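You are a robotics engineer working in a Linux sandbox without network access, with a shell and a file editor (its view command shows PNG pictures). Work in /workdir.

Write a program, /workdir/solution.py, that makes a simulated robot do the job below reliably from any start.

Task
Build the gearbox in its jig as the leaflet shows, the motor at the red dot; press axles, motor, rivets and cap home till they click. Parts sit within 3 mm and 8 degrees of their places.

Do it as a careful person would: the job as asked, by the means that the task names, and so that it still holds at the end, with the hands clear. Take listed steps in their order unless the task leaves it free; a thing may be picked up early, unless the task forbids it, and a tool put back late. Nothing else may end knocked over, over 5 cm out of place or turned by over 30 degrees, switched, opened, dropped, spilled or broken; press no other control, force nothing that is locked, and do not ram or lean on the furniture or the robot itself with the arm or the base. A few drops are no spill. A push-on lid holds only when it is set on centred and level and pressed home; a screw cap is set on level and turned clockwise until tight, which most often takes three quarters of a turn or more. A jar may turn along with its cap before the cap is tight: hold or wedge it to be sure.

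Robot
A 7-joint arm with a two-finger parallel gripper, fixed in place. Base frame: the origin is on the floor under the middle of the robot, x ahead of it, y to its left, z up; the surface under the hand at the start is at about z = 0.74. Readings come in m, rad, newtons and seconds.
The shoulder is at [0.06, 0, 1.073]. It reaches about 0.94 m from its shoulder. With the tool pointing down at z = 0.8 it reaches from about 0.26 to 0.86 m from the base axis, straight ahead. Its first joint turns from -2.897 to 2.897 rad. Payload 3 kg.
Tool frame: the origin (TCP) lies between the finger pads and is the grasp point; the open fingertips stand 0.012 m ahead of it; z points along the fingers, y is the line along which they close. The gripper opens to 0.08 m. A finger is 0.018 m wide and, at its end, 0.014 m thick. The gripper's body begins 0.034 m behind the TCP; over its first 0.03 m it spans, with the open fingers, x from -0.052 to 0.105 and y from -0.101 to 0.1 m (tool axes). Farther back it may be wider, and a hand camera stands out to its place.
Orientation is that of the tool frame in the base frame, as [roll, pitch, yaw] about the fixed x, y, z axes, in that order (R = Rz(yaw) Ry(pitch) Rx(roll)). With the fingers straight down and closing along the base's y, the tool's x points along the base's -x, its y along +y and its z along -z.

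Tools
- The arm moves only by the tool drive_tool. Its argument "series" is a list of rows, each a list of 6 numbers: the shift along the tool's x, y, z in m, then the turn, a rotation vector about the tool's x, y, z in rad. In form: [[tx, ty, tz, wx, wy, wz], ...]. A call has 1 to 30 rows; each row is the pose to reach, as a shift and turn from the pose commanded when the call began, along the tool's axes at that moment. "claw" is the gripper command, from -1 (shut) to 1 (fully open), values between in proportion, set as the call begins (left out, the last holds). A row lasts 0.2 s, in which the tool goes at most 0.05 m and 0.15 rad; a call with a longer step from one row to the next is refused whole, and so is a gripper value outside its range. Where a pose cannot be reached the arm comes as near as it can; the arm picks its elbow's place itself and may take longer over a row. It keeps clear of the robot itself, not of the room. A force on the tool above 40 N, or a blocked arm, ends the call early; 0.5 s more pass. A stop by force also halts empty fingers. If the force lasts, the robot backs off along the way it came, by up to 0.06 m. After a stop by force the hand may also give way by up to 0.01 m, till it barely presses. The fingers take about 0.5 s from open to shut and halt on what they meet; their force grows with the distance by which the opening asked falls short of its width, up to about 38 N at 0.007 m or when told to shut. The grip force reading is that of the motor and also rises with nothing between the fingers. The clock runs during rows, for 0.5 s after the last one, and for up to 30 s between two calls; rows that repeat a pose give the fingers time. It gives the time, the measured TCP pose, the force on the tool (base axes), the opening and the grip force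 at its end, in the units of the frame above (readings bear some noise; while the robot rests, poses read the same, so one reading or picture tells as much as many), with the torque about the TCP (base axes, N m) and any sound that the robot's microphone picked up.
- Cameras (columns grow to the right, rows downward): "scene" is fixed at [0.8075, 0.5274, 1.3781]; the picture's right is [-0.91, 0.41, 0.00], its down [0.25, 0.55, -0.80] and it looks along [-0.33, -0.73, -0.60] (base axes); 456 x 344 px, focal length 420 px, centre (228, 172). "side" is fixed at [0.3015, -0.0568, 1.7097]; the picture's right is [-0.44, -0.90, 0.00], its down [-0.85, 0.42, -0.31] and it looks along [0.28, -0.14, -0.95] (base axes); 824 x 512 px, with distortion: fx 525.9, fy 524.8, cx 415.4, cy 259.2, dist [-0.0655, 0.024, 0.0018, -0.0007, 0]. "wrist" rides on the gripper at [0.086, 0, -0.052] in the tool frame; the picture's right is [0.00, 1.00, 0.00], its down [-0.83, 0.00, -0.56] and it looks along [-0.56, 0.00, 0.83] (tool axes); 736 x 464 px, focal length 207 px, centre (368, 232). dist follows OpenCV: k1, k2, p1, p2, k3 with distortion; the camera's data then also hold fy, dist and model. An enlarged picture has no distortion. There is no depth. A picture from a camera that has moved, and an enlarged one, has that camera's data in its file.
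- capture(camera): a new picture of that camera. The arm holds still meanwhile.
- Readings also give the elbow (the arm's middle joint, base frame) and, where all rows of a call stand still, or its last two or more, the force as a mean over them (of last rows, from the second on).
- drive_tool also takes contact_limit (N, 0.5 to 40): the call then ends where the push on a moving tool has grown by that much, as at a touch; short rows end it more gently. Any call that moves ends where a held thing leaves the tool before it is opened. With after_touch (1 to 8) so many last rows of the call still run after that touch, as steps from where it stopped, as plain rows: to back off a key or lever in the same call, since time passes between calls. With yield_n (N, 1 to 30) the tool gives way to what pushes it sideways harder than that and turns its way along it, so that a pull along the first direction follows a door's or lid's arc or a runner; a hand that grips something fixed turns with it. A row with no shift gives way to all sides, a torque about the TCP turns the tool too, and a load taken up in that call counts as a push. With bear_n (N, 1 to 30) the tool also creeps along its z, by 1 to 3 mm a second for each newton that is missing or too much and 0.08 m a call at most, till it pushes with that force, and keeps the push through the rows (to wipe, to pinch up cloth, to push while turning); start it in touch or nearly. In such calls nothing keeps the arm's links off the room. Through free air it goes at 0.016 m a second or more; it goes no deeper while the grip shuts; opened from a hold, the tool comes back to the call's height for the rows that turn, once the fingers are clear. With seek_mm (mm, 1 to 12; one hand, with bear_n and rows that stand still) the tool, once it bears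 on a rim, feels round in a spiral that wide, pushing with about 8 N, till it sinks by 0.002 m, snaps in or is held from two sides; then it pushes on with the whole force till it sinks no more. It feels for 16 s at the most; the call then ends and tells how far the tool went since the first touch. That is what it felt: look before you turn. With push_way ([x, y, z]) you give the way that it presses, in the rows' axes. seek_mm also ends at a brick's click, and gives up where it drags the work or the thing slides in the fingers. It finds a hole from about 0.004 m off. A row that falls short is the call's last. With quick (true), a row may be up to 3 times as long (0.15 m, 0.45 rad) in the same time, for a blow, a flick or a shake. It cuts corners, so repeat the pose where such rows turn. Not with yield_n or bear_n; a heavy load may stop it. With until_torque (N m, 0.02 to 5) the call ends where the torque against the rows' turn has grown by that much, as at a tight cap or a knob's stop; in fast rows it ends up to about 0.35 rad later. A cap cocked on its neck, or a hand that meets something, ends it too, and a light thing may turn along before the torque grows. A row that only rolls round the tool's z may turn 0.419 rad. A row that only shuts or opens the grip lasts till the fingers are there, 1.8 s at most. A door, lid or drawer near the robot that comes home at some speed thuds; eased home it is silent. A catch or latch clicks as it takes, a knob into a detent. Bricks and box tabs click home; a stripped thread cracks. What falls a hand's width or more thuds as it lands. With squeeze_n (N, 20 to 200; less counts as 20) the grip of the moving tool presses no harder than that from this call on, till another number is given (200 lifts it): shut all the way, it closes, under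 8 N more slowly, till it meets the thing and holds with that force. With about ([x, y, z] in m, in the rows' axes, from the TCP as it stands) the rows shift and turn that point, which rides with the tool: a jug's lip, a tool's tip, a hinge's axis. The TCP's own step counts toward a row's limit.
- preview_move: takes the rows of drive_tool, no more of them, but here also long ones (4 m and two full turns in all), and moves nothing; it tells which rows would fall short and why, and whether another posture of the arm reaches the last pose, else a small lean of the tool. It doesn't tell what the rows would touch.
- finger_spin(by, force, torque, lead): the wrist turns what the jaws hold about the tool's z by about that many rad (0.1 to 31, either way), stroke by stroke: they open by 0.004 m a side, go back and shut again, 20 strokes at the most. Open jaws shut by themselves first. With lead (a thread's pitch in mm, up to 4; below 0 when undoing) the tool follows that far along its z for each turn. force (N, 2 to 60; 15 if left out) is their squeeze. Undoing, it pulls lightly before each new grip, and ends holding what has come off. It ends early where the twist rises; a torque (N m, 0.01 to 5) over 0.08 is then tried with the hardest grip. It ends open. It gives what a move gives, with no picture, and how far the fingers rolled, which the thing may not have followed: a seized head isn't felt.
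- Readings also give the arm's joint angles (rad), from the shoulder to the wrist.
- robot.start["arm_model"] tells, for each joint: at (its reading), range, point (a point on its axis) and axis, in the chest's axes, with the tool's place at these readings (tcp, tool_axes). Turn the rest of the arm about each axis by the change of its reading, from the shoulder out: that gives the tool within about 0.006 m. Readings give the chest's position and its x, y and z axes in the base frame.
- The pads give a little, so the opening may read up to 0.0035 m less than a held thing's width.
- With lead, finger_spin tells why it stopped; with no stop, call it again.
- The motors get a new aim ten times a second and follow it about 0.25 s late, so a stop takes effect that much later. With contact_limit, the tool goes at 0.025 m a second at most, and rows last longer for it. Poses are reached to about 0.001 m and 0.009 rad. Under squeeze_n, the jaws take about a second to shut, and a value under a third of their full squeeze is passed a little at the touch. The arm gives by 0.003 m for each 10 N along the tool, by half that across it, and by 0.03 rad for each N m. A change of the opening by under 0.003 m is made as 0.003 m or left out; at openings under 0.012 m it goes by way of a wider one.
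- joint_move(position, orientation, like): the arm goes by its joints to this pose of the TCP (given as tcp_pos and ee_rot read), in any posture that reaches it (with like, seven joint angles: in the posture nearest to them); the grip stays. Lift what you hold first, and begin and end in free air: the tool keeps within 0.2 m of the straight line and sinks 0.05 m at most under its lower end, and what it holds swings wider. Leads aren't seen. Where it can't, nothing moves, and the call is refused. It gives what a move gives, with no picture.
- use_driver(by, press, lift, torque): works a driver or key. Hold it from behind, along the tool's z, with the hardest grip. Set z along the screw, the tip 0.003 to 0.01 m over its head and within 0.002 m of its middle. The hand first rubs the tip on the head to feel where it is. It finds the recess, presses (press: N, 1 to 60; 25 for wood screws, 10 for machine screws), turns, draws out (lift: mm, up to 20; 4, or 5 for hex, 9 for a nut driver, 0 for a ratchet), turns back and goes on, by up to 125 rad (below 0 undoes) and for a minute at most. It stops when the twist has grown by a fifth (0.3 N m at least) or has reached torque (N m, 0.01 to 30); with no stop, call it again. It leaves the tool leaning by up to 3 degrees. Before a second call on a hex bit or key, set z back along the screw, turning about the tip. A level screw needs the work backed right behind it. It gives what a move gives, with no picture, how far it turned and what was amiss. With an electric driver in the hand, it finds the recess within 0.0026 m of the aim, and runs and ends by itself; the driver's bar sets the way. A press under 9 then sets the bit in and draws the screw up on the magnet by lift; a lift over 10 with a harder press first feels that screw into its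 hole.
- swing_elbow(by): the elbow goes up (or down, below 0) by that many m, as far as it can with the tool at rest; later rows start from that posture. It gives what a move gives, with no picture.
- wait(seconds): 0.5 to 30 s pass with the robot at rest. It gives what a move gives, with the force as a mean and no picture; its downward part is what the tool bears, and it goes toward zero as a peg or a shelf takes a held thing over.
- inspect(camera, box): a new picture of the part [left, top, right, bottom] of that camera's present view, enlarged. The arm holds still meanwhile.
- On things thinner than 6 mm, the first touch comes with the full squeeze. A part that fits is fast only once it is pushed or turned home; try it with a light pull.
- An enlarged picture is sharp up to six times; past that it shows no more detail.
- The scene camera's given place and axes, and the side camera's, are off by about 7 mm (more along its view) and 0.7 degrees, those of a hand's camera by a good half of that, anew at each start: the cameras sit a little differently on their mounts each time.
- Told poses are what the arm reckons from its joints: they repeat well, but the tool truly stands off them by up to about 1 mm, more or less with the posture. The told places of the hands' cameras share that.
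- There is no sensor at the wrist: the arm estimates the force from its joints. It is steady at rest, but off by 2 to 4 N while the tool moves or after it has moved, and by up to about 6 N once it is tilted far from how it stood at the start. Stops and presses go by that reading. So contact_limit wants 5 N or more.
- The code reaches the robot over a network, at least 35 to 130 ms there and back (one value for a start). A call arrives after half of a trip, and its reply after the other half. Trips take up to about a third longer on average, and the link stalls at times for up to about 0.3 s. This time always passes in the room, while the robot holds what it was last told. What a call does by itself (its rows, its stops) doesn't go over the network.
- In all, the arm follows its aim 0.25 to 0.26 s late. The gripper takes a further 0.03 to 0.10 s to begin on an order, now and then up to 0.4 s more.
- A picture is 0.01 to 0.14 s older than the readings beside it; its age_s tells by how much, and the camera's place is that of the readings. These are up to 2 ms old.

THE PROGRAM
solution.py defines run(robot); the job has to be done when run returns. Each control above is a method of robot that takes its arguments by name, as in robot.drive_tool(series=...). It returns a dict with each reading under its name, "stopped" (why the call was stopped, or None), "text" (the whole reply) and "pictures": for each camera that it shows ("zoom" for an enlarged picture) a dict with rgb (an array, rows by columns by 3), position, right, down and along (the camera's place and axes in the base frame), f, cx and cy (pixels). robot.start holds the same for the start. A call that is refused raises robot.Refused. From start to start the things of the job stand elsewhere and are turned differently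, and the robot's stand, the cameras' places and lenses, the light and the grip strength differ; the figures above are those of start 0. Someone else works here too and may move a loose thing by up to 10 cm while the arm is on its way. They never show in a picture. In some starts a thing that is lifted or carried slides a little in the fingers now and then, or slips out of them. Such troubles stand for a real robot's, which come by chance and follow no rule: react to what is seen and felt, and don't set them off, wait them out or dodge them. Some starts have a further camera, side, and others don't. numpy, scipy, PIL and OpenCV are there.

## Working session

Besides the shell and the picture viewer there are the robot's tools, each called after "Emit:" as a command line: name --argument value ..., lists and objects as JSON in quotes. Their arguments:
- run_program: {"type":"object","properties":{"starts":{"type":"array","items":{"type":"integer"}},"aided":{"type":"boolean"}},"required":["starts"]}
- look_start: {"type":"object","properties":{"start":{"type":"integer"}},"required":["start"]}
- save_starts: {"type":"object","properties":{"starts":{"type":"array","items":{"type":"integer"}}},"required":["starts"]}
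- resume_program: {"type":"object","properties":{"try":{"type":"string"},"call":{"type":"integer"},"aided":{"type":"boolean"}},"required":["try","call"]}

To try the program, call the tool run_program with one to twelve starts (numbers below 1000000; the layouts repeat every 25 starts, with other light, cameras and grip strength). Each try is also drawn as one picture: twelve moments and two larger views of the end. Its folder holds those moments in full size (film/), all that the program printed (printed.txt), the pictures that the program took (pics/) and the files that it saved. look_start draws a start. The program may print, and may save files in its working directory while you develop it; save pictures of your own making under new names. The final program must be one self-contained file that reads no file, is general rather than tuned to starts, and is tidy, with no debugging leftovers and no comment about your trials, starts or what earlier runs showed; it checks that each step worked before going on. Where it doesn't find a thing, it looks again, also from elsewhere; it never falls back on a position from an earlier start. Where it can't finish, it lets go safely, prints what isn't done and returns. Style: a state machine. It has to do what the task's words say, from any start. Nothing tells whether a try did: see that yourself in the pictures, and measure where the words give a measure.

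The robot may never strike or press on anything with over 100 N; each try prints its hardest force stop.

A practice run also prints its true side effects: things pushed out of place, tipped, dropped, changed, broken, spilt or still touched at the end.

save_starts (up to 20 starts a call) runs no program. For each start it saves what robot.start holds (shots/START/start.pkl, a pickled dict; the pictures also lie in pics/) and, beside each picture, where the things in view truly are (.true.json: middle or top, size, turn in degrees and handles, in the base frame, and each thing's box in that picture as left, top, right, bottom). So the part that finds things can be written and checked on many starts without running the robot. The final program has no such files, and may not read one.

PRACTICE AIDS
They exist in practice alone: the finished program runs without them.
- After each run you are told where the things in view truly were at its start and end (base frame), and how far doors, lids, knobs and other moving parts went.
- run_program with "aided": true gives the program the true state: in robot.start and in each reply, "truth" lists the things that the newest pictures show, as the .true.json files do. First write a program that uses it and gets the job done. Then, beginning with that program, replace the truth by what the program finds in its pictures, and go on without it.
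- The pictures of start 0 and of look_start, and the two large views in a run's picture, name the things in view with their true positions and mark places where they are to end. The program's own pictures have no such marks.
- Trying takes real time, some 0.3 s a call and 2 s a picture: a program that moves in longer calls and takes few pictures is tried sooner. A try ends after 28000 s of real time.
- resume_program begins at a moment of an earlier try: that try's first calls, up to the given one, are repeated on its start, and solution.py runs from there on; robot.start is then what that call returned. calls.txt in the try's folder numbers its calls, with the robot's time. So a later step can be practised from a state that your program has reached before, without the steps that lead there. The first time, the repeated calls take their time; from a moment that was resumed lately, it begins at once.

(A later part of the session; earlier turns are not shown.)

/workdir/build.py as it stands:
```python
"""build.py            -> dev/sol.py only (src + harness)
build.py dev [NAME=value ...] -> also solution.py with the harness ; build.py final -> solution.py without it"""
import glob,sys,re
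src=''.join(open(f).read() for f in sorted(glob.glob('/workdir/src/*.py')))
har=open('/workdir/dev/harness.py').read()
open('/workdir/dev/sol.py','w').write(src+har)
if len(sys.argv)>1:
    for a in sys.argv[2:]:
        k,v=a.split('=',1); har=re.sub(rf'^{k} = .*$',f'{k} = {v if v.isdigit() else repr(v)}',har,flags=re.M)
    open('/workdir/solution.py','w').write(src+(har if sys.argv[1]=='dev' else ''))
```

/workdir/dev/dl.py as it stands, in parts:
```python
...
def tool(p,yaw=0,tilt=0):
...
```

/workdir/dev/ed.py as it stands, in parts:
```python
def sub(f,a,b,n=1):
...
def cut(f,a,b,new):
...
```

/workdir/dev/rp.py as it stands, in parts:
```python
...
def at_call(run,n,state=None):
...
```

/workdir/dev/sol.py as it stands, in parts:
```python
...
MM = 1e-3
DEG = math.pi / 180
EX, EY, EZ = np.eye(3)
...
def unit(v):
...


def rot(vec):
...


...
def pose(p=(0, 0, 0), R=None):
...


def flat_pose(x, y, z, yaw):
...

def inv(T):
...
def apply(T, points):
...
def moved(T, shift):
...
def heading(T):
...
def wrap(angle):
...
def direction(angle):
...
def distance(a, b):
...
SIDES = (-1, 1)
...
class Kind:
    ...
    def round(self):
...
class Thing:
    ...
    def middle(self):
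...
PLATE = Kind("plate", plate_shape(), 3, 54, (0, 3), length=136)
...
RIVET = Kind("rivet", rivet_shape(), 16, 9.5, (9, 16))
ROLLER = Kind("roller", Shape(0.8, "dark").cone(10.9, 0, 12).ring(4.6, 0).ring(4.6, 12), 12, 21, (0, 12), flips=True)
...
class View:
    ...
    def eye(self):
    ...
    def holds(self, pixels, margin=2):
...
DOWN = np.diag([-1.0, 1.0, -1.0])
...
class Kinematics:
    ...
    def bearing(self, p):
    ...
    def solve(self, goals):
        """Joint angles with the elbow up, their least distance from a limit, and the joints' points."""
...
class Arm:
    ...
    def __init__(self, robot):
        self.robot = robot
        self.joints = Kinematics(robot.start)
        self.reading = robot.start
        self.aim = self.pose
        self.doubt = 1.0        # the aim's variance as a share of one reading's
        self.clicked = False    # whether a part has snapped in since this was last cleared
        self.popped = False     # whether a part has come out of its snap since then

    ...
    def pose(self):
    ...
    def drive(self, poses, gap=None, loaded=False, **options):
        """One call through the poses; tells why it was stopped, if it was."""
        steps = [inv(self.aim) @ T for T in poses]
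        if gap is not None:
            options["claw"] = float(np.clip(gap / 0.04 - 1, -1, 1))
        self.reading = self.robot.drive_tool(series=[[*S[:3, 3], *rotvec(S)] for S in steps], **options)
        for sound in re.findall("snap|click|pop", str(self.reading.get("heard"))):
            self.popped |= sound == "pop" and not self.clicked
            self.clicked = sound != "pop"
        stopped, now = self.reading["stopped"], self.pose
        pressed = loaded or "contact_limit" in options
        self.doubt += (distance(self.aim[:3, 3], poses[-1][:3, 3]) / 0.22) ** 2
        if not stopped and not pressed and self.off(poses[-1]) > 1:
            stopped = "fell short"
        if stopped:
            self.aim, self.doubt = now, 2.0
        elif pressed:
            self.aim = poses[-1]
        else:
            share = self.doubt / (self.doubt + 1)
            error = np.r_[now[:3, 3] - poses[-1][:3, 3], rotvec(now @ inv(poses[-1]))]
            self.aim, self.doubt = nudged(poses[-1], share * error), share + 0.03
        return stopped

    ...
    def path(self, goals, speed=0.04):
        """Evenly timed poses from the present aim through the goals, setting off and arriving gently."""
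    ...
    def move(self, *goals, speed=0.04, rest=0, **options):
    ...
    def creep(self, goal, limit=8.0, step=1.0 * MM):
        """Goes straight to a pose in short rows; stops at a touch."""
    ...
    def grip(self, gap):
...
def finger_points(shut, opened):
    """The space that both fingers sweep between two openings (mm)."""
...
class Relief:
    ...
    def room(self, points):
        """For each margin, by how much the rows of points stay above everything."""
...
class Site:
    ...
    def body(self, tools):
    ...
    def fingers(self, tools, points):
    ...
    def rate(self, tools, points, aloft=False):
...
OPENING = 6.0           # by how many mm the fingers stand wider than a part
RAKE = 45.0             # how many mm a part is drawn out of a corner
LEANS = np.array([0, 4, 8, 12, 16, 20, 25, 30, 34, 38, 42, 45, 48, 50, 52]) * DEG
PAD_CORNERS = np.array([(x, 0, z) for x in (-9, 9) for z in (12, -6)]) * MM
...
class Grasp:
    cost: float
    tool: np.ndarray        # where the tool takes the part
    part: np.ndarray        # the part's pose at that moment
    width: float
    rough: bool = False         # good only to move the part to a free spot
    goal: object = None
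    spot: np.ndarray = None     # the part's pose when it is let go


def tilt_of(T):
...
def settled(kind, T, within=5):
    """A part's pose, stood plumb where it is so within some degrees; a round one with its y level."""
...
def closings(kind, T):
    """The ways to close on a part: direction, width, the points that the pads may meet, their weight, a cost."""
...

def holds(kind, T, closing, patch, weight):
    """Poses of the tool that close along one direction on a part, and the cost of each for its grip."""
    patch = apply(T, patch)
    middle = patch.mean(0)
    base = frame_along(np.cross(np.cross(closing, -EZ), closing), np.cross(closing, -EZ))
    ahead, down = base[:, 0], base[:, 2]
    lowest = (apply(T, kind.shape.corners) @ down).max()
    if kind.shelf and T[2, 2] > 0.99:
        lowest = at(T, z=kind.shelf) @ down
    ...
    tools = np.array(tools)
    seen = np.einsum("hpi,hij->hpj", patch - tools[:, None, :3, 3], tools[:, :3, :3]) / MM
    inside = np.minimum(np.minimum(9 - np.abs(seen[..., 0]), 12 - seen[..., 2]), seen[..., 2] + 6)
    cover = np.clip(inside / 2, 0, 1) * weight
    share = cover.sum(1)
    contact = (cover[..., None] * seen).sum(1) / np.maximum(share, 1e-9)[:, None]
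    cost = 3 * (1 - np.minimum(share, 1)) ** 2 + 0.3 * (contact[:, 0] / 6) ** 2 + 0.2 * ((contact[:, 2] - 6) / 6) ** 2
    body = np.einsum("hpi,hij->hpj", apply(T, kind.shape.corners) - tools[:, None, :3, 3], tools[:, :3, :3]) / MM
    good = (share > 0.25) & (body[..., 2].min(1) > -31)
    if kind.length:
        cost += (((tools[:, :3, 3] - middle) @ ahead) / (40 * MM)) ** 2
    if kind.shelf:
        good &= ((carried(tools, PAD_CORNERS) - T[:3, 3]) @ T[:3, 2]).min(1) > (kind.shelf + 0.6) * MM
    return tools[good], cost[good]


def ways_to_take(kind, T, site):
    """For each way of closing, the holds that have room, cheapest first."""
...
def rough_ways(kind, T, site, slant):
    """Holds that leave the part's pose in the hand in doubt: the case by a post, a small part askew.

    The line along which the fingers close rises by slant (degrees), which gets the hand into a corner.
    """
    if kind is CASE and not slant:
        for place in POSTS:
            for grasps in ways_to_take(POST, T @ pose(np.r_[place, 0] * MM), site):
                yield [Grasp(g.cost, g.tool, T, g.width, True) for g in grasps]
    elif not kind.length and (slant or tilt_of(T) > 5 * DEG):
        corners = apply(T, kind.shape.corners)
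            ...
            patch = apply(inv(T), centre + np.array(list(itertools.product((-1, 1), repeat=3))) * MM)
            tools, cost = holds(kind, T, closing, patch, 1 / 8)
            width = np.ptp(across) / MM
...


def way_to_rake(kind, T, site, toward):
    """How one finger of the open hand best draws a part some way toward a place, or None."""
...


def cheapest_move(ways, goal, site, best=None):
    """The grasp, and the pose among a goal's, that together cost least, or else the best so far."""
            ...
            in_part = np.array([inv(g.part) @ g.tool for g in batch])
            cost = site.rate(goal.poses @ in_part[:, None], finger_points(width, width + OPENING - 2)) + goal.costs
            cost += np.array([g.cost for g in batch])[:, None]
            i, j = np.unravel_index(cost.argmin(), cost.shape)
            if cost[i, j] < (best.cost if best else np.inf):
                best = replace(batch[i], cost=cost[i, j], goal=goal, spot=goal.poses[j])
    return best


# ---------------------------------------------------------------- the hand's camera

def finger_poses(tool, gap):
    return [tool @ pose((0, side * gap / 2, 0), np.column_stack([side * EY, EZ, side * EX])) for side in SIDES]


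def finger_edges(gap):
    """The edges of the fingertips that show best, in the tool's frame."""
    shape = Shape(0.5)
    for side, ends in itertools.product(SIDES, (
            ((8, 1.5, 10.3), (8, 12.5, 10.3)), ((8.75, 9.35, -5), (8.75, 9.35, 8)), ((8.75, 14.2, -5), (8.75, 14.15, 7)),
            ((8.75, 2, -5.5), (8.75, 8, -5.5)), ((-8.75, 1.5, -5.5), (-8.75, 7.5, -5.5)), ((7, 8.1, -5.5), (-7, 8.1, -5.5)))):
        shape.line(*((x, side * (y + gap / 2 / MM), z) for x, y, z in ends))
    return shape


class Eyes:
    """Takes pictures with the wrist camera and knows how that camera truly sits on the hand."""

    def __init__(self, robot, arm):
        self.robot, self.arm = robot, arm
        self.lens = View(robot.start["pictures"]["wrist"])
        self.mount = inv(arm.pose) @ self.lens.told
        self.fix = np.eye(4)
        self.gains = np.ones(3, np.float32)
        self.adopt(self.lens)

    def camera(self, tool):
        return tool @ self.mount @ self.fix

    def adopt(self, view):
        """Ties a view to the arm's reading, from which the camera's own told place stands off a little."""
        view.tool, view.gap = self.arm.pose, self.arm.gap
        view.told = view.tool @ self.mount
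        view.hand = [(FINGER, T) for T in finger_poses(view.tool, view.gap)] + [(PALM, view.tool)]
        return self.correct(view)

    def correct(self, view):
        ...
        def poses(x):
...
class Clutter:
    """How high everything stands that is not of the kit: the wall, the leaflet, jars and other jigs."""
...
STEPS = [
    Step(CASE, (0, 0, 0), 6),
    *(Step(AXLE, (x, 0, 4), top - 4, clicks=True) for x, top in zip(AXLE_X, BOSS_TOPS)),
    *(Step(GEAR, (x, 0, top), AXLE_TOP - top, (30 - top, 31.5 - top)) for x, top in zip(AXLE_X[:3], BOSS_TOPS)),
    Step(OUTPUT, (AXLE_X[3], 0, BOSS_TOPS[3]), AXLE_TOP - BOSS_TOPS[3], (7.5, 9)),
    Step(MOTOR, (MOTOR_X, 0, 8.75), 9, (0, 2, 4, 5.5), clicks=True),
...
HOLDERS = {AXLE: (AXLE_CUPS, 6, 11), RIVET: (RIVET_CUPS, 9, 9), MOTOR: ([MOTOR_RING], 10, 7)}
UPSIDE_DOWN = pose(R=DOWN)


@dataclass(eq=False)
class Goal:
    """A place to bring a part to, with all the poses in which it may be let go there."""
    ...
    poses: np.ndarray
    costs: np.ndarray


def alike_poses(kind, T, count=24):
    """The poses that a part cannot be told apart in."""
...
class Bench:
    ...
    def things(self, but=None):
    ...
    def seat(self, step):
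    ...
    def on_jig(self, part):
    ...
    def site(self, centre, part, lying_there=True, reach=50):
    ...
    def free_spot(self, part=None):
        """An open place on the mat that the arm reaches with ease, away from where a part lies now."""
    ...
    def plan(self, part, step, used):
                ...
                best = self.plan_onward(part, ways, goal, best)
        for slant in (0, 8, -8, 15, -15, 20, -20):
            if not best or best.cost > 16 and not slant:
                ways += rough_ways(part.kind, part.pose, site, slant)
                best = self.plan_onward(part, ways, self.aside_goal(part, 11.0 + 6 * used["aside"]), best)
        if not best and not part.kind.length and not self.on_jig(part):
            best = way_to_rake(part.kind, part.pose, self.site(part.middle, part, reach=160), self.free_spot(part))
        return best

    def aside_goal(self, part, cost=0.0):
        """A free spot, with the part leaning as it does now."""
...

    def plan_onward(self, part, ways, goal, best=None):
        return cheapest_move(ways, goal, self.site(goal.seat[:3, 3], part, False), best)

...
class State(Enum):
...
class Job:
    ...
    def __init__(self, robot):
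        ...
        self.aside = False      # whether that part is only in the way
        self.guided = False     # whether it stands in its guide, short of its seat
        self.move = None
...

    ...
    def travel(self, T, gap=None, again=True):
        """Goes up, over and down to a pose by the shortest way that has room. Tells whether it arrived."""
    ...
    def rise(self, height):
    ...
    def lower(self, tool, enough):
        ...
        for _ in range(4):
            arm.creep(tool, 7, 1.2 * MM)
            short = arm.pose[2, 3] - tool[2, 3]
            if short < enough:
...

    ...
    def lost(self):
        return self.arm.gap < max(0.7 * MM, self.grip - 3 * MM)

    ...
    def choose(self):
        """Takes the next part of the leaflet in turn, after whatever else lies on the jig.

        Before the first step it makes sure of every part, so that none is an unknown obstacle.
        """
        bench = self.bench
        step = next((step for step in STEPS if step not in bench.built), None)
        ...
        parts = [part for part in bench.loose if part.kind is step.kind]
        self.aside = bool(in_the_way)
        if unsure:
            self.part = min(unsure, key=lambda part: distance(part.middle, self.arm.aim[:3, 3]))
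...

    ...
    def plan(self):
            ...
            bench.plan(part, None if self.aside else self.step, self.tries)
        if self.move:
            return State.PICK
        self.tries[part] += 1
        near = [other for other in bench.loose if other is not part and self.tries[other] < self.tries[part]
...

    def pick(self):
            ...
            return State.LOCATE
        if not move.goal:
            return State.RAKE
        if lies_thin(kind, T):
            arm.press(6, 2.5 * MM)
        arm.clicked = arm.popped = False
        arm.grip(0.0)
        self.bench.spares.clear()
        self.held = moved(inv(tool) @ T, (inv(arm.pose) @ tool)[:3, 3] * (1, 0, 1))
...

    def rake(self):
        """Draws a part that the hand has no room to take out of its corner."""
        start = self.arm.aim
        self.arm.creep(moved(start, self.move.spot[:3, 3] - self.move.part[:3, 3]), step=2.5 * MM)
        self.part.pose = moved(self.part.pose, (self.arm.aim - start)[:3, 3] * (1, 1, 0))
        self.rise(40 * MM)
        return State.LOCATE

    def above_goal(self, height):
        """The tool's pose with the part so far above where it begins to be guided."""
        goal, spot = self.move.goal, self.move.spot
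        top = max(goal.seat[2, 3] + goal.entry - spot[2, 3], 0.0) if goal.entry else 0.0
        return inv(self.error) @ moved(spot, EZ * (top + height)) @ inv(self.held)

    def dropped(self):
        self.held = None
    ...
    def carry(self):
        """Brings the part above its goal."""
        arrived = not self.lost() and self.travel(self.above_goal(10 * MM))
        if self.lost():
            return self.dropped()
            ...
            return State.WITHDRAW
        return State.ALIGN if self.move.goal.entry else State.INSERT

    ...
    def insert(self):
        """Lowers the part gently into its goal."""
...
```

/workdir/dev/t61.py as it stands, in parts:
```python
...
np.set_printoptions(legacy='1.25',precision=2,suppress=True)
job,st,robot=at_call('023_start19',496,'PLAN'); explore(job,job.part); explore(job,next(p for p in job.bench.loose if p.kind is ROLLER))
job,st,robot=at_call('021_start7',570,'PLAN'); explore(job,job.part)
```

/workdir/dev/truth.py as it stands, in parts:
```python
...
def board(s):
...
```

```bash
cd /workdir
cat dev/ed.py; cat dev/harness.py; python - <<'E'
import sys; sys.path.insert(0,'/workdir/dev')
from ed import *
# --- arm: remember the opening asked for
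sub('e_arm','''        self.clicked = False    # whether a part has snapped in''','''        self.asked = self.gap   # the opening that was last asked for
        self.clicked = False    # whether a part has snapped in''')
sub('e_arm','''            options["claw"] = float''','''            self.asked = gap
            options["claw"] = float''')
sub('j_job','''return self.arm.gap < max(0.7 * MM, self.grip - 3 * MM)''','''return self.arm.gap < max(self.arm.asked + 0.6 * MM, self.grip - 3 * MM)''')
sub('j_job','''        arm.grip(0.0)
''','''        by_its_point = kind is RIVET and abs(tool[:3, 1] @ T[:3, 2]) > 0.8
        arm.grip((move.width - 2) * MM * by_its_point)
''')
sub('j_job','''        if not move.goal:
            return State.RAKE
''','')
# --- rough holds
sub('f_plan','def holds(kind, T, closing, patch, weight):','def holds(kind, T, closing, patch, weight, least=0.25):')
sub('f_plan','good = (share > 0.25) &','good = (share > least) &')
sub('f_plan','holds(kind, T, closing, patch, 1 / 8)','holds(kind, T, closing, patch, 1 / 8, 0.8)')
cut('f_plan','def way_to_rake','def cheapest_move','')
sub('f_plan','''RAKE = 45.0             # how many mm a part is drawn out of a corner
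''','')
sub('f_plan','''            cost = site.rate(goal.poses @ in_part[:, None], finger_points(width, width + OPENING - 2)) + goal.costs
            cost += np.array([g.cost for g in batch])[:, None]
''','''            fingers = finger_points(width, width + OPENING - 2)
            cost = site.rate(goal.poses @ in_part[:, None], fingers) + goal.costs
            if goal.ends is not None:
                cost += site.rate(goal.ends @ in_part[:, None], fingers)
            cost += np.array([g.cost for g in batch])[:, None]
''')
sub('f_plan','''                best = replace(batch[i], cost=cost[i, j], goal=goal, spot=goal.poses[j])''',
'''                end = None if goal.ends is None else goal.ends[j]
                best = replace(batch[i], cost=cost[i, j], goal=goal, spot=goal.poses[j], end=end)''')
sub('f_plan','''    spot: np.ndarray = None     # the part's pose when it is let go
''','''    spot: np.ndarray = None     # the part's pose when it is let go, or set down to rake
    end: np.ndarray = None      # its pose when it has raked
''')
sub('i_bench','''    costs: np.ndarray

''','''    costs: np.ndarray
    ends: np.ndarray = None     # for raking, where it is drawn to from each pose

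''')
sub('i_bench','''UPSIDE_DOWN = pose(R=DOWN)
''','''UPSIDE_DOWN = pose(R=DOWN)
RAKE = 70 * MM          # how far a part is drawn out of a corner
FAR = 0.79              # beyond this reach the hand has to lean
''')
sub('i_bench','''        for slant in (0, 8, -8, 15, -15, 20, -20):
            if not best or best.cost > 16 and not slant:
''','''        for slant in (0, 8, -8, 15, -15, 20, -20):
            if not best and slant == 8 and self.reach(part) > FAR - 0.05:
                best = self.plan_rake(part)
            if not best or best.cost > 16 and not slant:
''')
sub('i_bench','''        if not best and not part.kind.length and not self.on_jig(part):
            best = way_to_rake(part.kind, part.pose, self.site(part.middle, part, reach=160), self.free_spot(part))
        return best
''','''        return best

    def reach(self, part):
        return distance(part.middle[:2], self.joints.shoulder[:2])

    def cornered(self, part):
        """Whether the hand may be unable to take a part where it lies."""
        return self.reach(part) > FAR or not any(ways_to_take(part.kind, part.pose, self.site(part.middle, part)))

    def loose_plate(self):
        return next((part for part in self.loose if part.kind is PLATE), None)

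    def rake_goal(self, part, plate):
        """The plate slopes down behind a part, and catches it in its big hole as it is drawn toward the robot."""
        corners, inward = np.vstack(part.blocks), -direction(self.joints.bearing(part.middle))
        relief = self.relief([thing for thing in self.things(part) if thing is not plate], part.middle, 220, 1, (3,))
        outline = np.array([(x, y, 0) for x in range(-68, 69, 4) for y in range(-27, 28, 6)]) * MM
        rows = []
        for yaw, slope, swerve in itertools.product(range(0, 360, 10), (30, 38, 46), (-30, -15, 0, 15, 30)):
            back, way = direction(yaw * DEG), direction((yaw + swerve) * DEG)
            if way @ inward < 0.5:
                continue
            R = rot(EZ * yaw * DEG) @ rot(-EY * slope * DEG)
            foot = part.middle + back * (((corners - part.middle) @ back).min() - 4 * MM)
            foot[2] = corners[:, 2].min() + 1.5 * MM
            T = pose(foot + R[:, 0] * PLATE.length / 2 * MM, R)
            lead = np.ptp(corners[:, 2]) / math.tan(slope * DEG) / (way @ back)
            swept = [apply(T, outline) + way * t for t in np.arange(-lead, RAKE, 4 * MM)]
            swept += [corners + way * t + 1.5 * MM * EZ for t in np.arange(8 * MM, RAKE + 8 * MM, 4 * MM)]
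            if relief.room(np.vstack(swept))[0] > 0:
                cost = 6 * (1 - way @ inward) + (swerve / 30) ** 2 + ((slope - 40) / 15) ** 2
                rows.append((moved(T, -way * lead), cost, moved(T, way * RAKE)))
        return rows and Goal("rake", part.pose, 0.0, *map(np.array, zip(*rows)))

    def plan_rake(self, part):
        """How to take the plate, as long as it is loose, and draw a part out of its corner with it."""
        plate = self.loose_plate()
        goal = plate and not part.kind.length and self.rake_goal(part, plate)
        if not goal:
            return None
        ways = [[grasp for grasp in grasps if (inv(grasp.part) @ grasp.tool)[0, 3] > 20 * MM]
                for grasps in ways_to_take(PLATE, plate.pose, self.site(plate.middle, plate))]
        return self.plan_onward(plate, ways, goal)
''')
sub('i_bench','''        return cheapest_move(ways, goal, self.site(goal.seat[:3, 3], part, False), best)''',
'''        site = self.site(goal.seat[:3, 3], part, False, 50 if goal.ends is None else 160)
        return cheapest_move(ways, goal, site, best)''')
E
python build.py; cat > dev/t62.py <<'E'
from t50 import *
np.set_printoptions(legacy='1.25',precision=1,suppress=True)
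def rk(job,p,run):
    b=job.bench; B=b.board.pose; b.clutter=Clutter(job.first_views,B,b.things(),16)
    if not b.loose_plate():
        j0,_,_=at_call(run,60); b.loose.append(j0.bench.loose_plate()); b.built={s:q for s,q in b.built.items() if STEPS.index(s)<13}
    t=time.time(); g=b.rake_goal(p,b.loose_plate()); print(p.kind.name,'goal poses',g and len(g.poses),time.time()-t,b.cornered(p))
    t=time.time(); m=b.plan_rake(p)
    if not m: print('none'); return
    h=inv(m.part)@m.tool; a=m.spot@h; e=m.end@h
    print(f'cost {m.cost:.1f} grasp at',h[:3,3]/MM,'lean',tilt_of(m.tool@UPSIDE_DOWN)/DEG,'cam side',h[:3,0],'slope',tilt_of(m.spot)/DEG,'yaw',heading(inv(B)@m.spot)/DEG,'tcp',apply(inv(B),a[:3,3])/MM,'->',apply(inv(B),e[:3,3])/MM,'tilt',tilt_of(a@UPSIDE_DOWN)/DEG,'room',b.joints.solve([a,e])[1],time.time()-t)
job,st,robot=at_call('023_start19',496,'PLAN'); rv=job.part; ro=next(p for p in job.bench.loose if p.kind is ROLLER)
rk(job,ro,'023_start19'); rk(job,rv,'023_start19'); job.bench.loose.remove(rv); rk(job,ro,'023_start19')
job,st,robot=at_call('021_start7',570,'PLAN'); rk(job,job.part,'021_start7')
E
cd dev; python t62.py
```

```text
def sub(f,a,b,n=1):
    f='/workdir/src/'+f.removesuffix('.py')+'.py' if '/' not in f else f
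    s=open(f).read(); assert s.count(a)>=1,(f,a); open(f,'w').write(s.replace(a,b) if n==0 else s.replace(a,b,n))
def cut(f,a,b,new):
    "replaces from the start of a up to the start of b (None: the end)"
    f='/workdir/src/'+f.removesuffix('.py')+'.py' if '/' not in f else f
    s=open(f).read(); i=s.index(a); j=len(s) if b is None else s.index(b,i+1); open(f,'w').write(s[:i]+new+s[j:])


# ---- development harness (not part of the final program)
import pickle, time, os, sys, traceback, io
np.set_printoptions(precision=2, suppress=True, linewidth=170)
_G = globals()
def _named():
    d = {}
    for k, v in list(_G.items()):
        if isinstance(v, (Kind, Shape, Step)) or isinstance(v, type) and v.__module__ == __name__: d[k] = v
        if k in ('SLEEVES', 'STEPS'):
            for i, x in enumerate(v): d[f'{k}{i}'] = x
    return d
def snap_dump(job, path):
    import copy
    ids = {id(v): k for k, v in _named().items()}; ids[id(job.robot)] = 'robot'
    for views in (job.first_views, job.views):
        if views:
            if not hasattr(views[0], 'file'):
                views[0].file = os.path.basename(path)[:4] + '.views'; vs = [copy.copy(v) for v in views]
                for v in vs: [v.__dict__.pop(k, 0) for k in ('light', 'labels')]; v.weight = np.float32(1); v.hand = []; v.rgb = cv2.imencode('.png', v.rgb)[1]
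                pickle.dump([v.__dict__ for v in vs], open('snaps/' + views[0].file, 'wb')); views[0].file = os.path.abspath('snaps/' + views[0].file)
            ids[id(views)] = views[0].file
    class P(pickle.Pickler):
        def persistent_id(self, o): return ids.get(id(o))
    lens = job.eyes.lens; rgb = lens.rgb; lens.rgb = None; rd = job.arm.reading; job.arm.reading = {k: v for k, v in rd.items() if k != 'pictures'}
    with open(path, 'wb') as f: P(f).dump(job)
    lens.rgb = rgb; job.arm.reading = rd
def snap_load(path, robot):
    d = _named(); d['robot'] = robot
    class U(pickle.Unpickler):
        def persistent_load(self, k):
            if k not in d:
                d[k] = [View.__new__(View) for _ in range(9)]; f = os.path.dirname(path) + '/' + os.path.basename(k)
                f = f if os.path.exists(f) else max(__import__('glob').glob(os.path.dirname(path) + '/../../*' + os.path.dirname(path)[:-6].split('_')[-1] + '/snaps/' + os.path.basename(k)))
                for v, s in zip(d[k], pickle.load(open(f, 'rb'))): v.__dict__.update(s); v.rgb = cv2.imdecode(v.rgb, 1)
                d[k][0].__dict__.pop('file', 0)
            return d[k]
    job = U(open(path, 'rb')).load()
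    for o, k, v in ((job, 'first_views', []), (job, 'views', []), (job, 'mislaid', set()), (job.bench, 'spares', {}), (job.bench, 'failed', [])):
        if o and not hasattr(o, k): setattr(o, k, v)
    return job
class Recorder:
    def __init__(s, robot, n=0): s._r, s.start, s.Refused, s.n, s.log, s.t = robot, robot.start, robot.Refused, n, {}, 0
    def __getattr__(s, name):
        def call(**kw):
            r = getattr(s._r, name)(**kw); s.n += 1; s.t = r.get('time', s.t)
            keep = dict(r)
            if r.get('pictures'): keep['pictures'] = {c: {k: v for k, v in p.items() if k != 'rgb'} for c, p in r['pictures'].items()}
            s.log[s.n] = (name, kw, keep)
            if name == 'joint_move': LOG(f"    #{s.n} joint_move {r.get('stopped')} q={np.array(r['joint angles'])}")
            if name == 'drive_tool' and (r.get('stopped') or r.get('heard') or 'bear_n' in kw or r['force'][2] > 6):
                LOG(f"    #{s.n} {[f'{k}={v}' for k, v in kw.items() if k not in ('series', 'push_way')]} {str(r.get('stopped') or '')[:40][11:]} {r.get('heard') or ''} p={np.array(r['tcp_pos'])*1000} F={np.round(r['force'])} {r.get('the tool went since the first touch') or ''}")
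            return r
        return call
_LOG = []
def LOG(*a): _LOG.append(' '.join(map(str, a)))
def describe(job):
    p = job.part
    if not p or not job.bench: return ''
    s = f"{p.kind.name} b={apply(inv(job.bench.board.pose), p.middle) / MM} t{tilt_of(p.pose) / DEG:.0f}"
    if p.kind is job.step.kind:
        o = job.offset_from_seat()
        if o[0] < 10: s += f" seat{np.array(o)}"
    return s
_fit_pose, _identify = fit_pose, identify
_quiet = [0]
def fit_pose(views, kind, T, *a, **k):
    R, met = _fit_pose(views, kind, T, *a, **k)
    if not _quiet[0]: LOG(f"    fit {kind.name} met={met:.2f} d={(at(R, z=kind.height/2) - at(T, z=kind.height/2)) / MM} r={rotvec(R @ inv(T)) / DEG}")
    return R, met
def identify(kind, centre, *a, **k):
    _quiet[0] += 1; s, T = _identify(kind, centre, *a, **k); _quiet[0] -= 1
    if k.get('close', True): LOG(f"    identify {kind.name} score={s:.2f} d={(at(T, z=kind.height/2) - centre) / MM} tilt={tilt_of(T) / DEG:.0f}")
    return s, T
_fih = Job.find_in_hand
def find_in_hand(self, view):
    b = self.held; n = len(_LOG); _fih(self, view); mets = [l.split('met=')[1][:4] for l in _LOG[n:]]; del _LOG[n:]; z = self.part.kind.height / 2
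    LOG(f"    hand {' '.join(mets)} d={(at(self.held, z=z) - at(b, z=z)) / MM} r={rotvec(self.held @ inv(b)) / DEG}")
Job.find_in_hand = find_in_hand
_register = Bench.register
def register(self, views, fixture):
    C, met = _register(self, views, fixture); c = fixture.pose[:3, 3]
    LOG(f"    register met={met:.2f} d={(apply(C, c) - c) / MM} r={heading(C) / DEG:.2f}"); return C, met
Bench.register = register
def traced(job, state, robot, save=True):
    if save: snap_dump(job, f'snaps/{robot.n:04d}_{state.name}.pkl')
    t = time.process_time(); n = robot.n; at_ = len(_LOG)
    nxt = job.enter(state)
    extra = ''
    if state is State.PLAN and job.move:
        m = job.move; put = m.spot @ inv(m.part) @ m.tool; c = inv(m.tool) @ m.part
        extra = f" goal={m.goal.name if m.goal else 'rake'} cost={m.cost:.1f} w={m.width:.1f} rough={m.rough} tilt {angle_between(m.tool[:3, 2], -EZ) / DEG:.0f}->{angle_between(put[:3, 2], -EZ) / DEG:.0f} lift={(m.spot[2, 3] - m.goal.seat[2, 3]) / MM if m.goal else 0:.1f} mid={at(c, z=job.part.kind.height / 2) / MM}"
    if state is State.PICK: extra = f" gap={job.arm.gap / MM:.1f}"
    if state in (State.SURVEY, State.SEARCH) and job.bench:
        extra = ' ' + '; '.join(f"{p.kind.name}{np.round(apply(inv(job.bench.board.pose), p.middle) / MM).astype(int)}{f'{p.score:.2f}'[1:] if p.score < 1 else ''}" for p in job.bench.loose) + f" fix={job.eyes.fix[:3, 3] / MM}{rotvec(job.eyes.fix) / DEG}"
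    _LOG.insert(at_, f"[{n}] {state.name}->{nxt.name} {describe(job)}{extra} q3={job.arm.reading['joint angles'][2]:.2f} cpu={time.process_time() - t:.1f} t={robot.t:.0f}")
    return nxt
RESUME = None
STOP_AFTER = 99
def run(robot):
    os.makedirs('snaps', exist_ok=True); t0 = time.process_time(); counts = Counter()
    if RESUME:
        robot = Recorder(robot, int(os.path.basename(RESUME)[:4])); job = snap_load(RESUME, robot); state = State[os.path.basename(RESUME)[5:-4]]
    else:
        pickle.dump(robot.start, open('start.pkl', 'wb')); robot = Recorder(robot); job = Job(robot); state = State.SURVEY
    try:
        while state is not State.DONE:
            counts[state.name] += 1
            state = traced(job, state, robot)
            open('trace.txt', 'w').write('\n'.join(_LOG) + '\n')
            if job.bench and len(job.bench.built) >= STOP_AFTER and state is State.CHOOSE: state = State.FINISH
    except Exception:
        LOG(traceback.format_exc()); print(traceback.format_exc()[-500:])
    open('trace.txt', 'w').write('\n'.join(_LOG) + '\n'); pickle.dump(robot.log, open('log.pkl', 'wb'))
    print('built', len(job.bench.built) if job.bench else 0, 'cpu', round(time.process_time() - t0), {k: counts[k] for k in ('SEARCH', 'LOCATE', 'PICK', 'PRESS')})
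roller goal poses [] 0.07682061195373535 True
none
rivet goal poses 6 0.08401656150817871 True
none
roller goal poses 23 0.07928800582885742 True
none
blue sleeve goal poses 31 0.07557201385498047 True
none
```

```bash
cd /workdir/dev && cat > t63.py <<'E'
from t50 import *
np.set_printoptions(legacy='1.25',precision=1,suppress=True)
def rk(job,p,run):
    b=job.bench; B=b.board.pose; b.clutter=Clutter(job.first_views,B,b.things(),16)
    if not b.loose_plate():
        j0,_,_=at_call(run,60); b.loose.append(j0.bench.loose_plate()); b.built={s:q for s,q in b.built.items() if STEPS.index(s)<13}
    plate=b.loose_plate(); g=b.rake_goal(p,plate)
    print(sorted({(round(heading(inv(B)@T)/DEG),round(tilt_of(T)/DEG)) for T in g.poses}))
    ways=list(ways_to_take(PLATE, plate.pose, b.site(plate.middle, plate))); print([len(w) for w in ways], plate.pose[2,2])
    gs=[x for w in ways for x in w if (inv(x.part)@x.tool)[0,3]>20*MM]; print(len(gs))
    print(sorted({(round((inv(x.part)@x.tool)[0,3]/MM/5)*5,round(np.degrees(np.arcsin((inv(x.part)@x.tool)[0,2])))*int(np.sign((inv(x.part)@x.tool)[0,0]) and 1),int(np.sign((inv(x.part)@x.tool)[0,0]))) for x in gs}))
    site=b.site(p.middle,plate,False,160); H=np.array([inv(x.part)@x.tool for x in gs]); A=(g.poses@H[:,None]).reshape(-1,4,4)
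    r=site.reach(A); ok=np.isfinite(r); bd=site.body(A[ok]); print(len(A),ok.sum(),np.isfinite(bd).sum())
job,st,robot=at_call('023_start19',496,'PLAN'); rv=job.part; ro=next(p for p in job.bench.loose if p.kind is ROLLER)
rk(job,rv,'023_start19')
job,st,robot=at_call('021_start7',570,'PLAN'); rk(job,job.part,'021_start7')
E
python t63.py
```

```text
[(-90, 46), (-80, 38), (-80, 46), (-70, 46)]
[274, 138] 0.999994586654214
58
[(30, 0, -1), (30, 0, 1), (40, 0, -1), (40, 0, 1), (50, -16, -1), (50, -16, 1), (50, -12, -1), (50, -12, 1), (50, -8, -1), (50, -8, 1), (50, 0, -1), (50, 0, 1), (50, 4, -1), (50, 4, 1), (50, 8, 1), (50, 12, 1), (50, 16, 1), (60, -16, -1), (60, -16, 1), (60, -12, -1), (60, -12, 1), (60, -8, -1), (60, -8, 1), (60, -4, -1), (60, -4, 1), (60, 0, -1), (60, 0, 1), (60, 4, -1), (60, 4, 1), (60, 8, 1), (60, 12, 1), (60, 16, 1)]
348 0 0
[(-130, 30), (-130, 38), (-130, 46), (-120, 30), (-120, 38), (-120, 46), (-110, 30), (-110, 38), (-110, 46), (-100, 30), (-100, 38), (-100, 46), (-90, 30), (-90, 38), (-90, 46), (-80, 30), (-80, 38), (-80, 46), (-70, 46)]
[233, 180] 0.9999920037243228
48
[(30, 0, -1), (30, 0, 1), (40, 0, -1), (40, 0, 1), (50, -8, -1), (50, 0, -1), (50, 0, 1), (50, 4, -1), (50, 4, 1), (50, 8, -1), (50, 8, 1), (50, 12, -1), (50, 12, 1), (50, 16, -1), (50, 16, 1), (60, -8, -1), (60, -4, -1), (60, 0, -1), (60, 4, -1), (60, 8, -1), (60, 8, 1), (60, 12, -1), (60, 12, 1), (60, 16, -1), (60, 16, 1)]
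1488 0 0
```

```bash
cd /workdir/dev && cat > t63.py <<'E'
from t50 import *
np.set_printoptions(legacy='1.25',precision=1,suppress=True)
def rk(job):
    b=job.bench; plate=b.loose_plate(); site=b.site(plate.middle, plate); T=settled(PLATE,plate.pose)
    print('r',b.reach(plate),'angle of +x to outward',wrap(heading(T)-b.joints.bearing(plate.middle))/DEG, (T[2,3]-b.floor)/MM)
    for closing,width,patch,weight,extra in closings(PLATE,T):
        tools,cost=holds(PLATE,T,closing,patch,weight); H=inv(T)@tools; lean=np.round(np.degrees(np.arcsin(-H[:,0,2])))
        for l in (16,25,30,38,45,50):
            m=(lean==l)&(H[:,0,3]>45*MM); A=tools[m]
            if len(A): print(l,len(A),np.isfinite(site.reach(A)).sum(),np.isfinite(site.body(A)).sum(),np.isfinite(site.fingers(A,finger_points(54,60))).sum(),np.round(cost[m].min(),1),sorted(set(np.round(H[m,0,3]/MM))))
            else: print(l,0)
job,st,robot=at_call('023_start19',60); rk(job)
job,st,robot=at_call('021_start7',60); rk(job)
E
python t63.py
```

```text
r 0.42840349984274056 angle of +x to outward -89.34471706281255 9.302445828160755
16 4 4 4 3 1.6 [48.0, 58.0]
25 4 4 0 4 1.9 [48.0, 58.0]
30 4 4 0 4 2.2 [48.0, 58.0]
38 4 4 0 4 2.4 [49.0, 59.0]
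45 4 2 0 4 2.6 [50.0, 60.0]
50 4 0 0 4 2.6 [51.0, 61.0]
16 4 4 4 3 1.6 [48.0, 58.0]
25 4 4 0 4 1.9 [48.0, 58.0]
30 4 4 0 4 2.2 [48.0, 58.0]
38 4 4 0 4 2.4 [49.0, 59.0]
45 4 2 0 4 2.6 [50.0, 60.0]
50 4 0 0 4 2.6 [51.0, 61.0]
r 0.5462584906501978 angle of +x to outward -25.504737138721413 9.504358122701339
16 4 4 0 3 1.6 [48.0, 58.0]
25 4 4 0 4 1.9 [48.0, 58.0]
30 4 0 0 4 2.2 [48.0, 58.0]
38 4 0 0 4 2.4 [49.0, 59.0]
45 4 0 0 4 2.6 [50.0, 60.0]
50 4 0 0 4 2.6 [51.0, 61.0]
16 4 4 0 3 1.6 [48.0, 58.0]
25 4 4 0 4 1.9 [48.0, 58.0]
30 4 0 0 4 2.2 [48.0, 58.0]
38 4 0 0 4 2.4 [49.0, 59.0]
45 4 0 0 4 2.6 [50.0, 60.0]
50 4 0 0 4 2.6 [51.0, 61.0]
```

```bash
cd /workdir && python - <<'E'
import sys; sys.path.insert(0,'/workdir/dev')
from ed import *
cut('i_bench','    def rake_goal','    def plan_rake','''    def rake_goal(self, part, plate, end):
        """One end of the plate slopes down behind a part and draws it toward the robot; best the end with the big hole."""
        corners, inward = np.vstack(part.blocks), -direction(self.joints.bearing(part.middle))
        relief = self.relief([thing for thing in self.things(part) if thing is not plate], part.middle, 220, 1, (3,))
        outline = np.array([(x, y, 0) for x in range(-68, 69, 4) for y in range(-27, 28, 6)]) * MM
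        rows = []
        for yaw, slope, swerve in itertools.product(range(0, 360, 10), (22, 28, 35, 42), range(-30, 31, 10)):
            back, way = direction(yaw * DEG), direction((yaw + swerve) * DEG)
            if way @ inward < 0.5:
                continue
            foot = part.middle + back * (((corners - part.middle) @ back).min() - 4 * MM)
            foot[2] = corners[:, 2].min() + 1.5 * MM
            T = pose(foot, rot(EZ * yaw * DEG) @ rot(-EY * slope * DEG)) @ flat_pose(68 * MM, 0, 0, math.pi * (end > 0))
            lead = np.ptp(corners[:, 2]) / math.tan(slope * DEG) / (way @ back)
            swept = [apply(T, outline) + way * t for t in np.arange(-lead, RAKE, 4 * MM)]
            swept += [corners + way * t + 1.5 * MM * EZ for t in np.arange(8 * MM, RAKE + 8 * MM, 4 * MM)]
            if relief.room(np.vstack(swept))[0] > 0:
                cost = 6 * (1 - way @ inward) + (2 + end) * (0.5 + (swerve / 30) ** 2) + ((slope - 42) / 12) ** 2
                rows.append((moved(T, -way * lead), cost, moved(T, way * RAKE)))
        return rows and Goal("rake", part.pose, 0.0, *map(np.array, zip(*rows)))

''')
cut('i_bench','    def plan_rake','    def aside_goal','''    def plan_rake(self, part):
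        """How to take the plate, as long as it is loose, and draw a small part out of its corner with it."""
        plate, best = self.loose_plate(), None
        if not plate or part.kind.length:
            return None
        ways = list(ways_to_take(PLATE, plate.pose, self.site(plate.middle, plate)))
        for end in SIDES:
            goal = self.rake_goal(part, plate, end)
            far_holds = [[grasp for grasp in way if end * (inv(grasp.part) @ grasp.tool)[0, 3] < -20 * MM] for way in ways]
            best = self.plan_onward(plate, far_holds, goal, best) if goal else best
        return best

''')
E
python build.py; sed -i 's/g=b.rake_goal(p,b.loose_plate())/g=b.rake_goal(p,b.loose_plate(),-1)/' dev/t62.py; cd dev; python t62.py
```

```text
roller goal poses [] 0.1409909725189209 True
none
rivet goal poses 7 0.15915441513061523 True
none
roller goal poses 39 0.15428900718688965 True
cost 9.9 grasp at [-52.1   0.   10.8] lean 45.00030903707937 cam side [ 0.7 -0.   0.7] slope 35.00000000016365 yaw 60.042961931292346 tcp [143.5  82.8  78.6] -> [143.6  -7.   78.6] tilt 9.98865072046178 room [0.6 0.7] 2.204474925994873
blue sleeve goal poses 57 0.13608670234680176 True
cost 10.3 grasp at [-60.1   0.   10.7] lean 25.000963063667005 cam side [ 0.9 -0.   0.4] slope 28.00000000021554 yaw 49.99663689750721 tcp [131.3  37.3  71.6] -> [116.1 -48.8  71.6] tilt 3.032222824812385 room [0.2 0.7] 2.5211501121520996
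```

```bash
cd /workdir && python - <<'E'
import sys; sys.path.insert(0,'/workdir/dev')
from ed import *
sub('i_bench','''        relief = self.relief([thing for thing in self.things(part) if thing is not plate], part.middle, 220, 1, (3,))
''','''        drawn = [thing for thing in self.loose if thing is plate or distance(thing.middle, part.middle) < 0.06]
        before, after = (self.relief(things, part.middle, 220, 1, (3,))
                         for things in (self.things(part), [thing for thing in self.things() if thing not in drawn]))
''')
sub('i_bench','''            if relief.room(np.vstack(swept))[0] > 0:''','''            if min(before.room(swept[0])[0], after.room(np.vstack(swept))[0]) > 0:''')
sub('j_job','''        self.aside = bool(in_the_way)
''','''        if step.kind is PLATE:
            in_the_way += [part for part in bench.loose if part.kind is not PLATE and self.tries[part] < 3 and bench.cornered(part)]
        self.aside = bool(in_the_way)
''')
sub('j_job','''        """Takes the next part of the leaflet in turn, after whatever else lies on the jig.

        Before the first step it makes sure of every part, so that none is an unknown obstacle.
''','''        """Takes the next part of the leaflet in turn, after whatever else lies on the jig.

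        Before the first step it makes sure of every part, so that none is an unknown obstacle.
        Before the plate goes on it fetches what lies in a corner, as the plate may be needed to rake that out.
''')
sub('j_job','''        if self.move:
            return State.PICK
''','''        if self.move and self.move.goal.name == "rake":
            self.tries[part] += 0.5
            self.raked, self.part, self.aside = part, bench.loose_plate(), True
        if self.move:
            return State.PICK
''')
sub('j_job','''        self.guided = False     # whether it stands''','''        self.raked = None       # the part that the plate is to draw out of a corner
        self.guided = False     # whether it stands''')
cut('j_job','    def rake(self):','    def above_goal','''    def rake(self):
        """Draws a part out of its corner with the plate, which then goes back to where it lay."""
        arm, move = self.arm, self.move
        arm.creep(moved(arm.aim, (move.end - move.spot)[:3, 3]), 10, 3 * MM)
        way = unit((move.end - move.spot)[:3, 3])
        left = (self.error @ arm.pose @ self.held - move.end)[:3, 3] @ way
        self.raked.pose = moved(self.raked.pose, way * max(RAKE + left, 0.0))
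        arm.creep(moved(arm.aim, (EZ - way) * 8 * MM), 10, 3 * MM)
        self.rise(40 * MM)
        home = moved(move.part, 0.5 * MM * EZ)
        self.move = replace(move, goal=Goal("aside", home, 0.0, home[None], np.zeros(1)), spot=home, end=None)
        self.error = np.eye(4)
        return State.CARRY

''')
sub('j_job','''        arrived = not self.lost() and self.travel(self.above_goal(10 * MM))
''','''        raking = self.move.goal.name == "rake"
        arrived = not self.lost() and self.travel(self.above_goal((35 if raking else 10) * MM))
''')
sub('j_job','''        return State.ALIGN if self.move.goal.entry else State.INSERT''','''        return State.ALIGN if self.move.goal.entry or raking else State.INSERT''')
sub('j_job','''            arm.creep(tool, 7, 1.2 * MM)
            return State.RELEASE''','''            arm.creep(tool, 7, 1.2 * MM)
            return State.RAKE if goal.name == "rake" else State.RELEASE''')
sub('dev/harness.py'.replace('dev/','/workdir/dev/'),"(job, 'mislaid', set()),","(job, 'mislaid', set()), (job, 'raked', None), (job.arm, 'asked', 0.0),")
E
python build.py; cd dev; python t62.py; cd ..; ls runs/023_start19/snaps | sed -n 1,400p | tr '\n' ' ' | cut -c1-3000; grep -n "plate" runs/023_start19/trace.txt | head -20 | cut -c1-200; ls runs | tail -30
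```

```text
roller goal poses 39 0.15521597862243652 True
cost 9.9 grasp at [-52.1   0.   10.8] lean 45.00030903707937 cam side [ 0.7 -0.   0.7] slope 35.00000000016365 yaw 60.042961931292346 tcp [143.5  82.8  78.6] -> [143.6  -7.   78.6] tilt 9.98865072046178 room [0.6 0.7] 2.32194447517395
rivet goal poses 7 0.16446924209594727 True
none
roller goal poses 39 0.15753674507141113 True
cost 9.9 grasp at [-52.1   0.   10.8] lean 45.00030903707937 cam side [ 0.7 -0.   0.7] slope 35.00000000016365 yaw 60.042961931292346 tcp [143.5  82.8  78.6] -> [143.6  -7.   78.6] tilt 9.98865072046178 room [0.6 0.7] 2.2013180255889893
blue sleeve goal poses 57 0.1498279571533203 True
cost 10.3 grasp at [-60.1   0.   10.7] lean 25.000963063667005 cam side [ 0.9 -0.   0.4] slope 28.00000000021554 yaw 49.99663689750721 tcp [131.3  37.3  71.6] -> [116.1 -48.8  71.6] tilt 3.032222824812385 room [0.2 0.7] 2.551748275756836
0000_SURVEY.pkl 0022.views 0022_CHOOSE.pkl 0022_VERIFY.pkl 0026_CHOOSE.pkl 0026_LOCATE.pkl 0030_PICK.pkl 0030_PLAN.pkl 0036_CARRY.pkl 0037_ALIGN.pkl 0040_INSERT.pkl 0044_RELEASE.pkl 0046_CHECK.pkl 0048_CHOOSE.pkl 0048_LOCATE.pkl 0052_PICK.pkl 0052_PLAN.pkl 0058_CARRY.pkl 0059_ALIGN.pkl 0062_INSERT.pkl 0063_PRESS.pkl 0066_RELEASE.pkl 0068_CHECK.pkl 0070_CHOOSE.pkl 0070_LOCATE.pkl 0074_PICK.pkl 0074_PLAN.pkl 0080_CARRY.pkl 0081_ALIGN.pkl 0084_INSERT.pkl 0090_PRESS.pkl 0093_RELEASE.pkl 0095_CHECK.pkl 0097_CHOOSE.pkl 0097_LOCATE.pkl 0101_PICK.pkl 0101_PLAN.pkl 0107_CARRY.pkl 0108_ALIGN.pkl 0111_INSERT.pkl 0116_PRESS.pkl 0120_RELEASE.pkl 0122_CHECK.pkl 0124_CHOOSE.pkl 0124_LOCATE.pkl 0128_PICK.pkl 0128_PLAN.pkl 0134_CARRY.pkl 0135_ALIGN.pkl 0138_INSERT.pkl 0139_PRESS.pkl 0142_RELEASE.pkl 0144_CHECK.pkl 0146_CHOOSE.pkl 0146_LOCATE.pkl 0150_PICK.pkl 0150_PLAN.pkl 0156_CARRY.pkl 0157_ALIGN.pkl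 0160_INSERT.pkl 0161_RELEASE.pkl 0163_CHECK.pkl 0165_CHOOSE.pkl 0165_LOCATE.pkl 0169_PICK.pkl 0169_PLAN.pkl 0175_CARRY.pkl 0176_ALIGN.pkl 0179_INSERT.pkl 0180_RELEASE.pkl 0182_CHECK.pkl 0184_CHOOSE.pkl 0184_LOCATE.pkl 0188_PICK.pkl 0188_PLAN.pkl 0194_CARRY.pkl 0195_ALIGN.pkl 0198_INSERT.pkl 0202_RELEASE.pkl 0204_CHECK.pkl 0206_CHOOSE.pkl 0206_LOCATE.pkl 0210_PICK.pkl 0210_PLAN.pkl 0216_CARRY.pkl 0217_ALIGN.pkl 0220_INSERT.pkl 0221_RELEASE.pkl 0223_CHECK.pkl 0225_CHOOSE.pkl 0225_LOCATE.pkl 0229_SEARCH.pkl 0247.views 0247_CHOOSE.pkl 0247_LOCATE.pkl 0251_PICK.pkl 0251_PLAN.pkl 0257_CARRY.pkl 0258_INSERT.pkl 0259_RELEASE.pkl 0261_LOCATE.pkl 0265_PICK.pkl 0265_PLAN.pkl 0271_CARRY.pkl 0272_ALIGN.pkl 0275_INSERT.pkl 0276_RELEASE.pkl 0278_CHECK.pkl 0280_PICK.pkl 0280_PLAN.pkl 0285_INSERT.pkl 0286_PRESS.pkl 0289_RELEASE.pkl 0291_CHECK.pkl 0293_CHOOSE.pkl 0293_LOCATE.pkl 0297_PICK.pkl 0297_PLAN.pkl 0303_CARRY.pkl 0304_ALIGN.pkl 0307_INSERT.pkl 0308_RELEASE.pkl 0310_CHECK.pkl 0312_CHOOSE.pkl 0312_LOCATE.pkl 0316_PICK.pkl 0316_PLAN.pkl 0322_CARRY.pkl 0323_ALIGN.pkl 0326_INSERT.pkl 0327_RELEASE.pkl 0329_CHECK.pkl 0331_CHOOSE.pkl 0331_LOCATE.pkl 0335_PICK.pkl 0335_PLAN.pkl 0341_CARRY.pkl 0342_ALIGN.pkl 0345_INSERT.pkl 0346_RELEASE.pkl 0348_CHECK.pkl 0350_CHOOSE.pkl 0350_LOCATE.pkl 0354_PICK.pkl 0354_PLAN.pkl 0360_CARRY.pkl 0361_ALIGN.pkl 0364_INSERT.pkl 0365_RELEASE.pkl 0367_CHECK.pkl 0369_CHOOSE.pkl 0369_LOCATE.pkl 0373_PICK.pkl 0373_PLAN.pkl 0379_CARRY.pkl 0380_ALIGN.pkl 0383_INSERT.pkl 0387_RELEASE.pkl 0389_LOCATE.pkl 0393_PICK.pkl 0393_PLAN.pkl 0399_CARRY.pkl 0400_ALIGN.pkl 0403_INSERT.pkl 0404_PRESS.pkl 0408_RELEASE.pkl 0410_CHECK.pkl 0412_CHOOSE.pkl 0412_LOCATE.pkl 0416_PICK.pkl 0416_PLAN.pkl 0422_CARRY.pkl 0424_ALIGN.pkl 0427_INSERT.pkl 0428_RELEASE.pkl 0430_CHECK.pkl 0432_PICK.pkl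 0432_PLAN.pkl 0438_INSERT.pkl 0439_PRESS.pkl 0442_RELEASE.pkl 0444_CHECK.pkl 0446_CHOOSE.pkl 0446_LOCATE.pkl 0450_PICK.pkl 0450_PLAN.pkl 0456_CARRY.pkl 0457_INSERT.pkl 0458_RELEASE.pkl 0460_LOCATE.pkl 0464_PICK.pkl 0464_PLAN.pkl 0470_CARRY.pkl 0471_ALIGN.pkl 0474_INSERT.pkl 0475_RELEASE.pkl 047
1:[0] SURVEY->CHOOSE  axle[-126  -58   23]; axle[-90 -58  23]; axle[-54 -58  23]; axle[-18 -58  22]; case[-189 -330   17]; plate[  64 -278   11]; output gear[90 43 23].95; white gear[-125   56   18].6
11:    fit plate met=0.80 d=[-0.45  0.48  0.58] r=[-0.    0.   -1.81]
12:    fit plate met=0.70 d=[-0.05 -0.12 -0.27] r=[ 0.    0.21 -0.03]
13:    fit plate met=0.95 d=[-0.5   0.33  0.41] r=[-0.    0.   -1.82]
14:    fit plate met=0.85 d=[-0.03 -0.01 -0.11] r=[ 0.07  0.17 -0.01]
197:[229] SEARCH->CHOOSE motor b=[-99.98 -20.84  13.21] t90 plate[  64 -278   11]; roller[182 130   5].94; cap[  16 -195    5].99; red sleeve[-215   -4    9].99; yellow sleeve[-62 -79  13].58; blue sl
290:[350] CHOOSE->LOCATE plate b=[  63.69 -277.53   10.79] t0 q3=0.59 cpu=0.0 t=592
291:[350] LOCATE->PLAN plate b=[  64.05 -277.71   10.84] t0 q3=0.48 cpu=0.8 t=599
292:    fit plate met=0.96 d=[-0.38 -0.47  0.5 ] r=[-0.63 -1.19 -0.09]
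293:    fit plate met=0.94 d=[ 0.19  0.11 -0.44] r=[ 0.39  0.95 -0.01]
294:[354] PLAN->PICK plate b=[  64.05 -277.71   10.84] t0 goal=seat cost=0.3 w=54.0 rough=False tilt 4->4 lift=0.0 mid=[-1.9   0.    8.84] q3=0.48 cpu=1.1 t=599
295:[354] PICK->CARRY plate b=[  64.05 -277.71   10.84] t0 gap=53.3 q3=0.24 cpu=0.1 t=613
296:    fit plate met=0.98 d=[ 0.62  1.04 -0.06] r=[ 0.31 -0.03  0.01]
297:[360] CARRY->ALIGN plate b=[  64.05 -277.71   10.84] t0 q3=0.30 cpu=0.0 t=617
298:[361] ALIGN->INSERT plate b=[-275.33 -100.12   75.06] t0 seat[ 0.05 31.22  0.32] q3=0.29 cpu=0.5 t=619
301:[364] INSERT->RELEASE plate b=[-275.33 -100.12   75.06] t0 seat[ 0.05 31.22  0.32] q3=0.22 cpu=0.0 t=624
302:[365] RELEASE->CHECK plate b=[-274.96 -100.03   44.24] t0 seat[0.41 0.4  0.17] q3=0.23 cpu=0.0 t=627
303:[367] CHECK->CHOOSE plate b=[-275.34 -100.17   43.84] t0 seat[0. 0. 0.] q3=0.23 cpu=0.4 t=627
305:    fit plate met=0.94 d=[ 0.43  0.22 -0.44] r=[ 0.24  0.   -0.09]
020_start11
020_start2
020_start5
020_start8
021_start1
021_start10
021_start11
021_start12
021_start13
021_start14
021_start3
021_start4
021_start6
021_start7
021_start8
021_start9
022_start4
023_start15
023_start16
023_start18
023_start19
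023_start20
023_start21
024_start16
025_start20
026_start20
027_start16
028_start16
029_start18
030_start19
```

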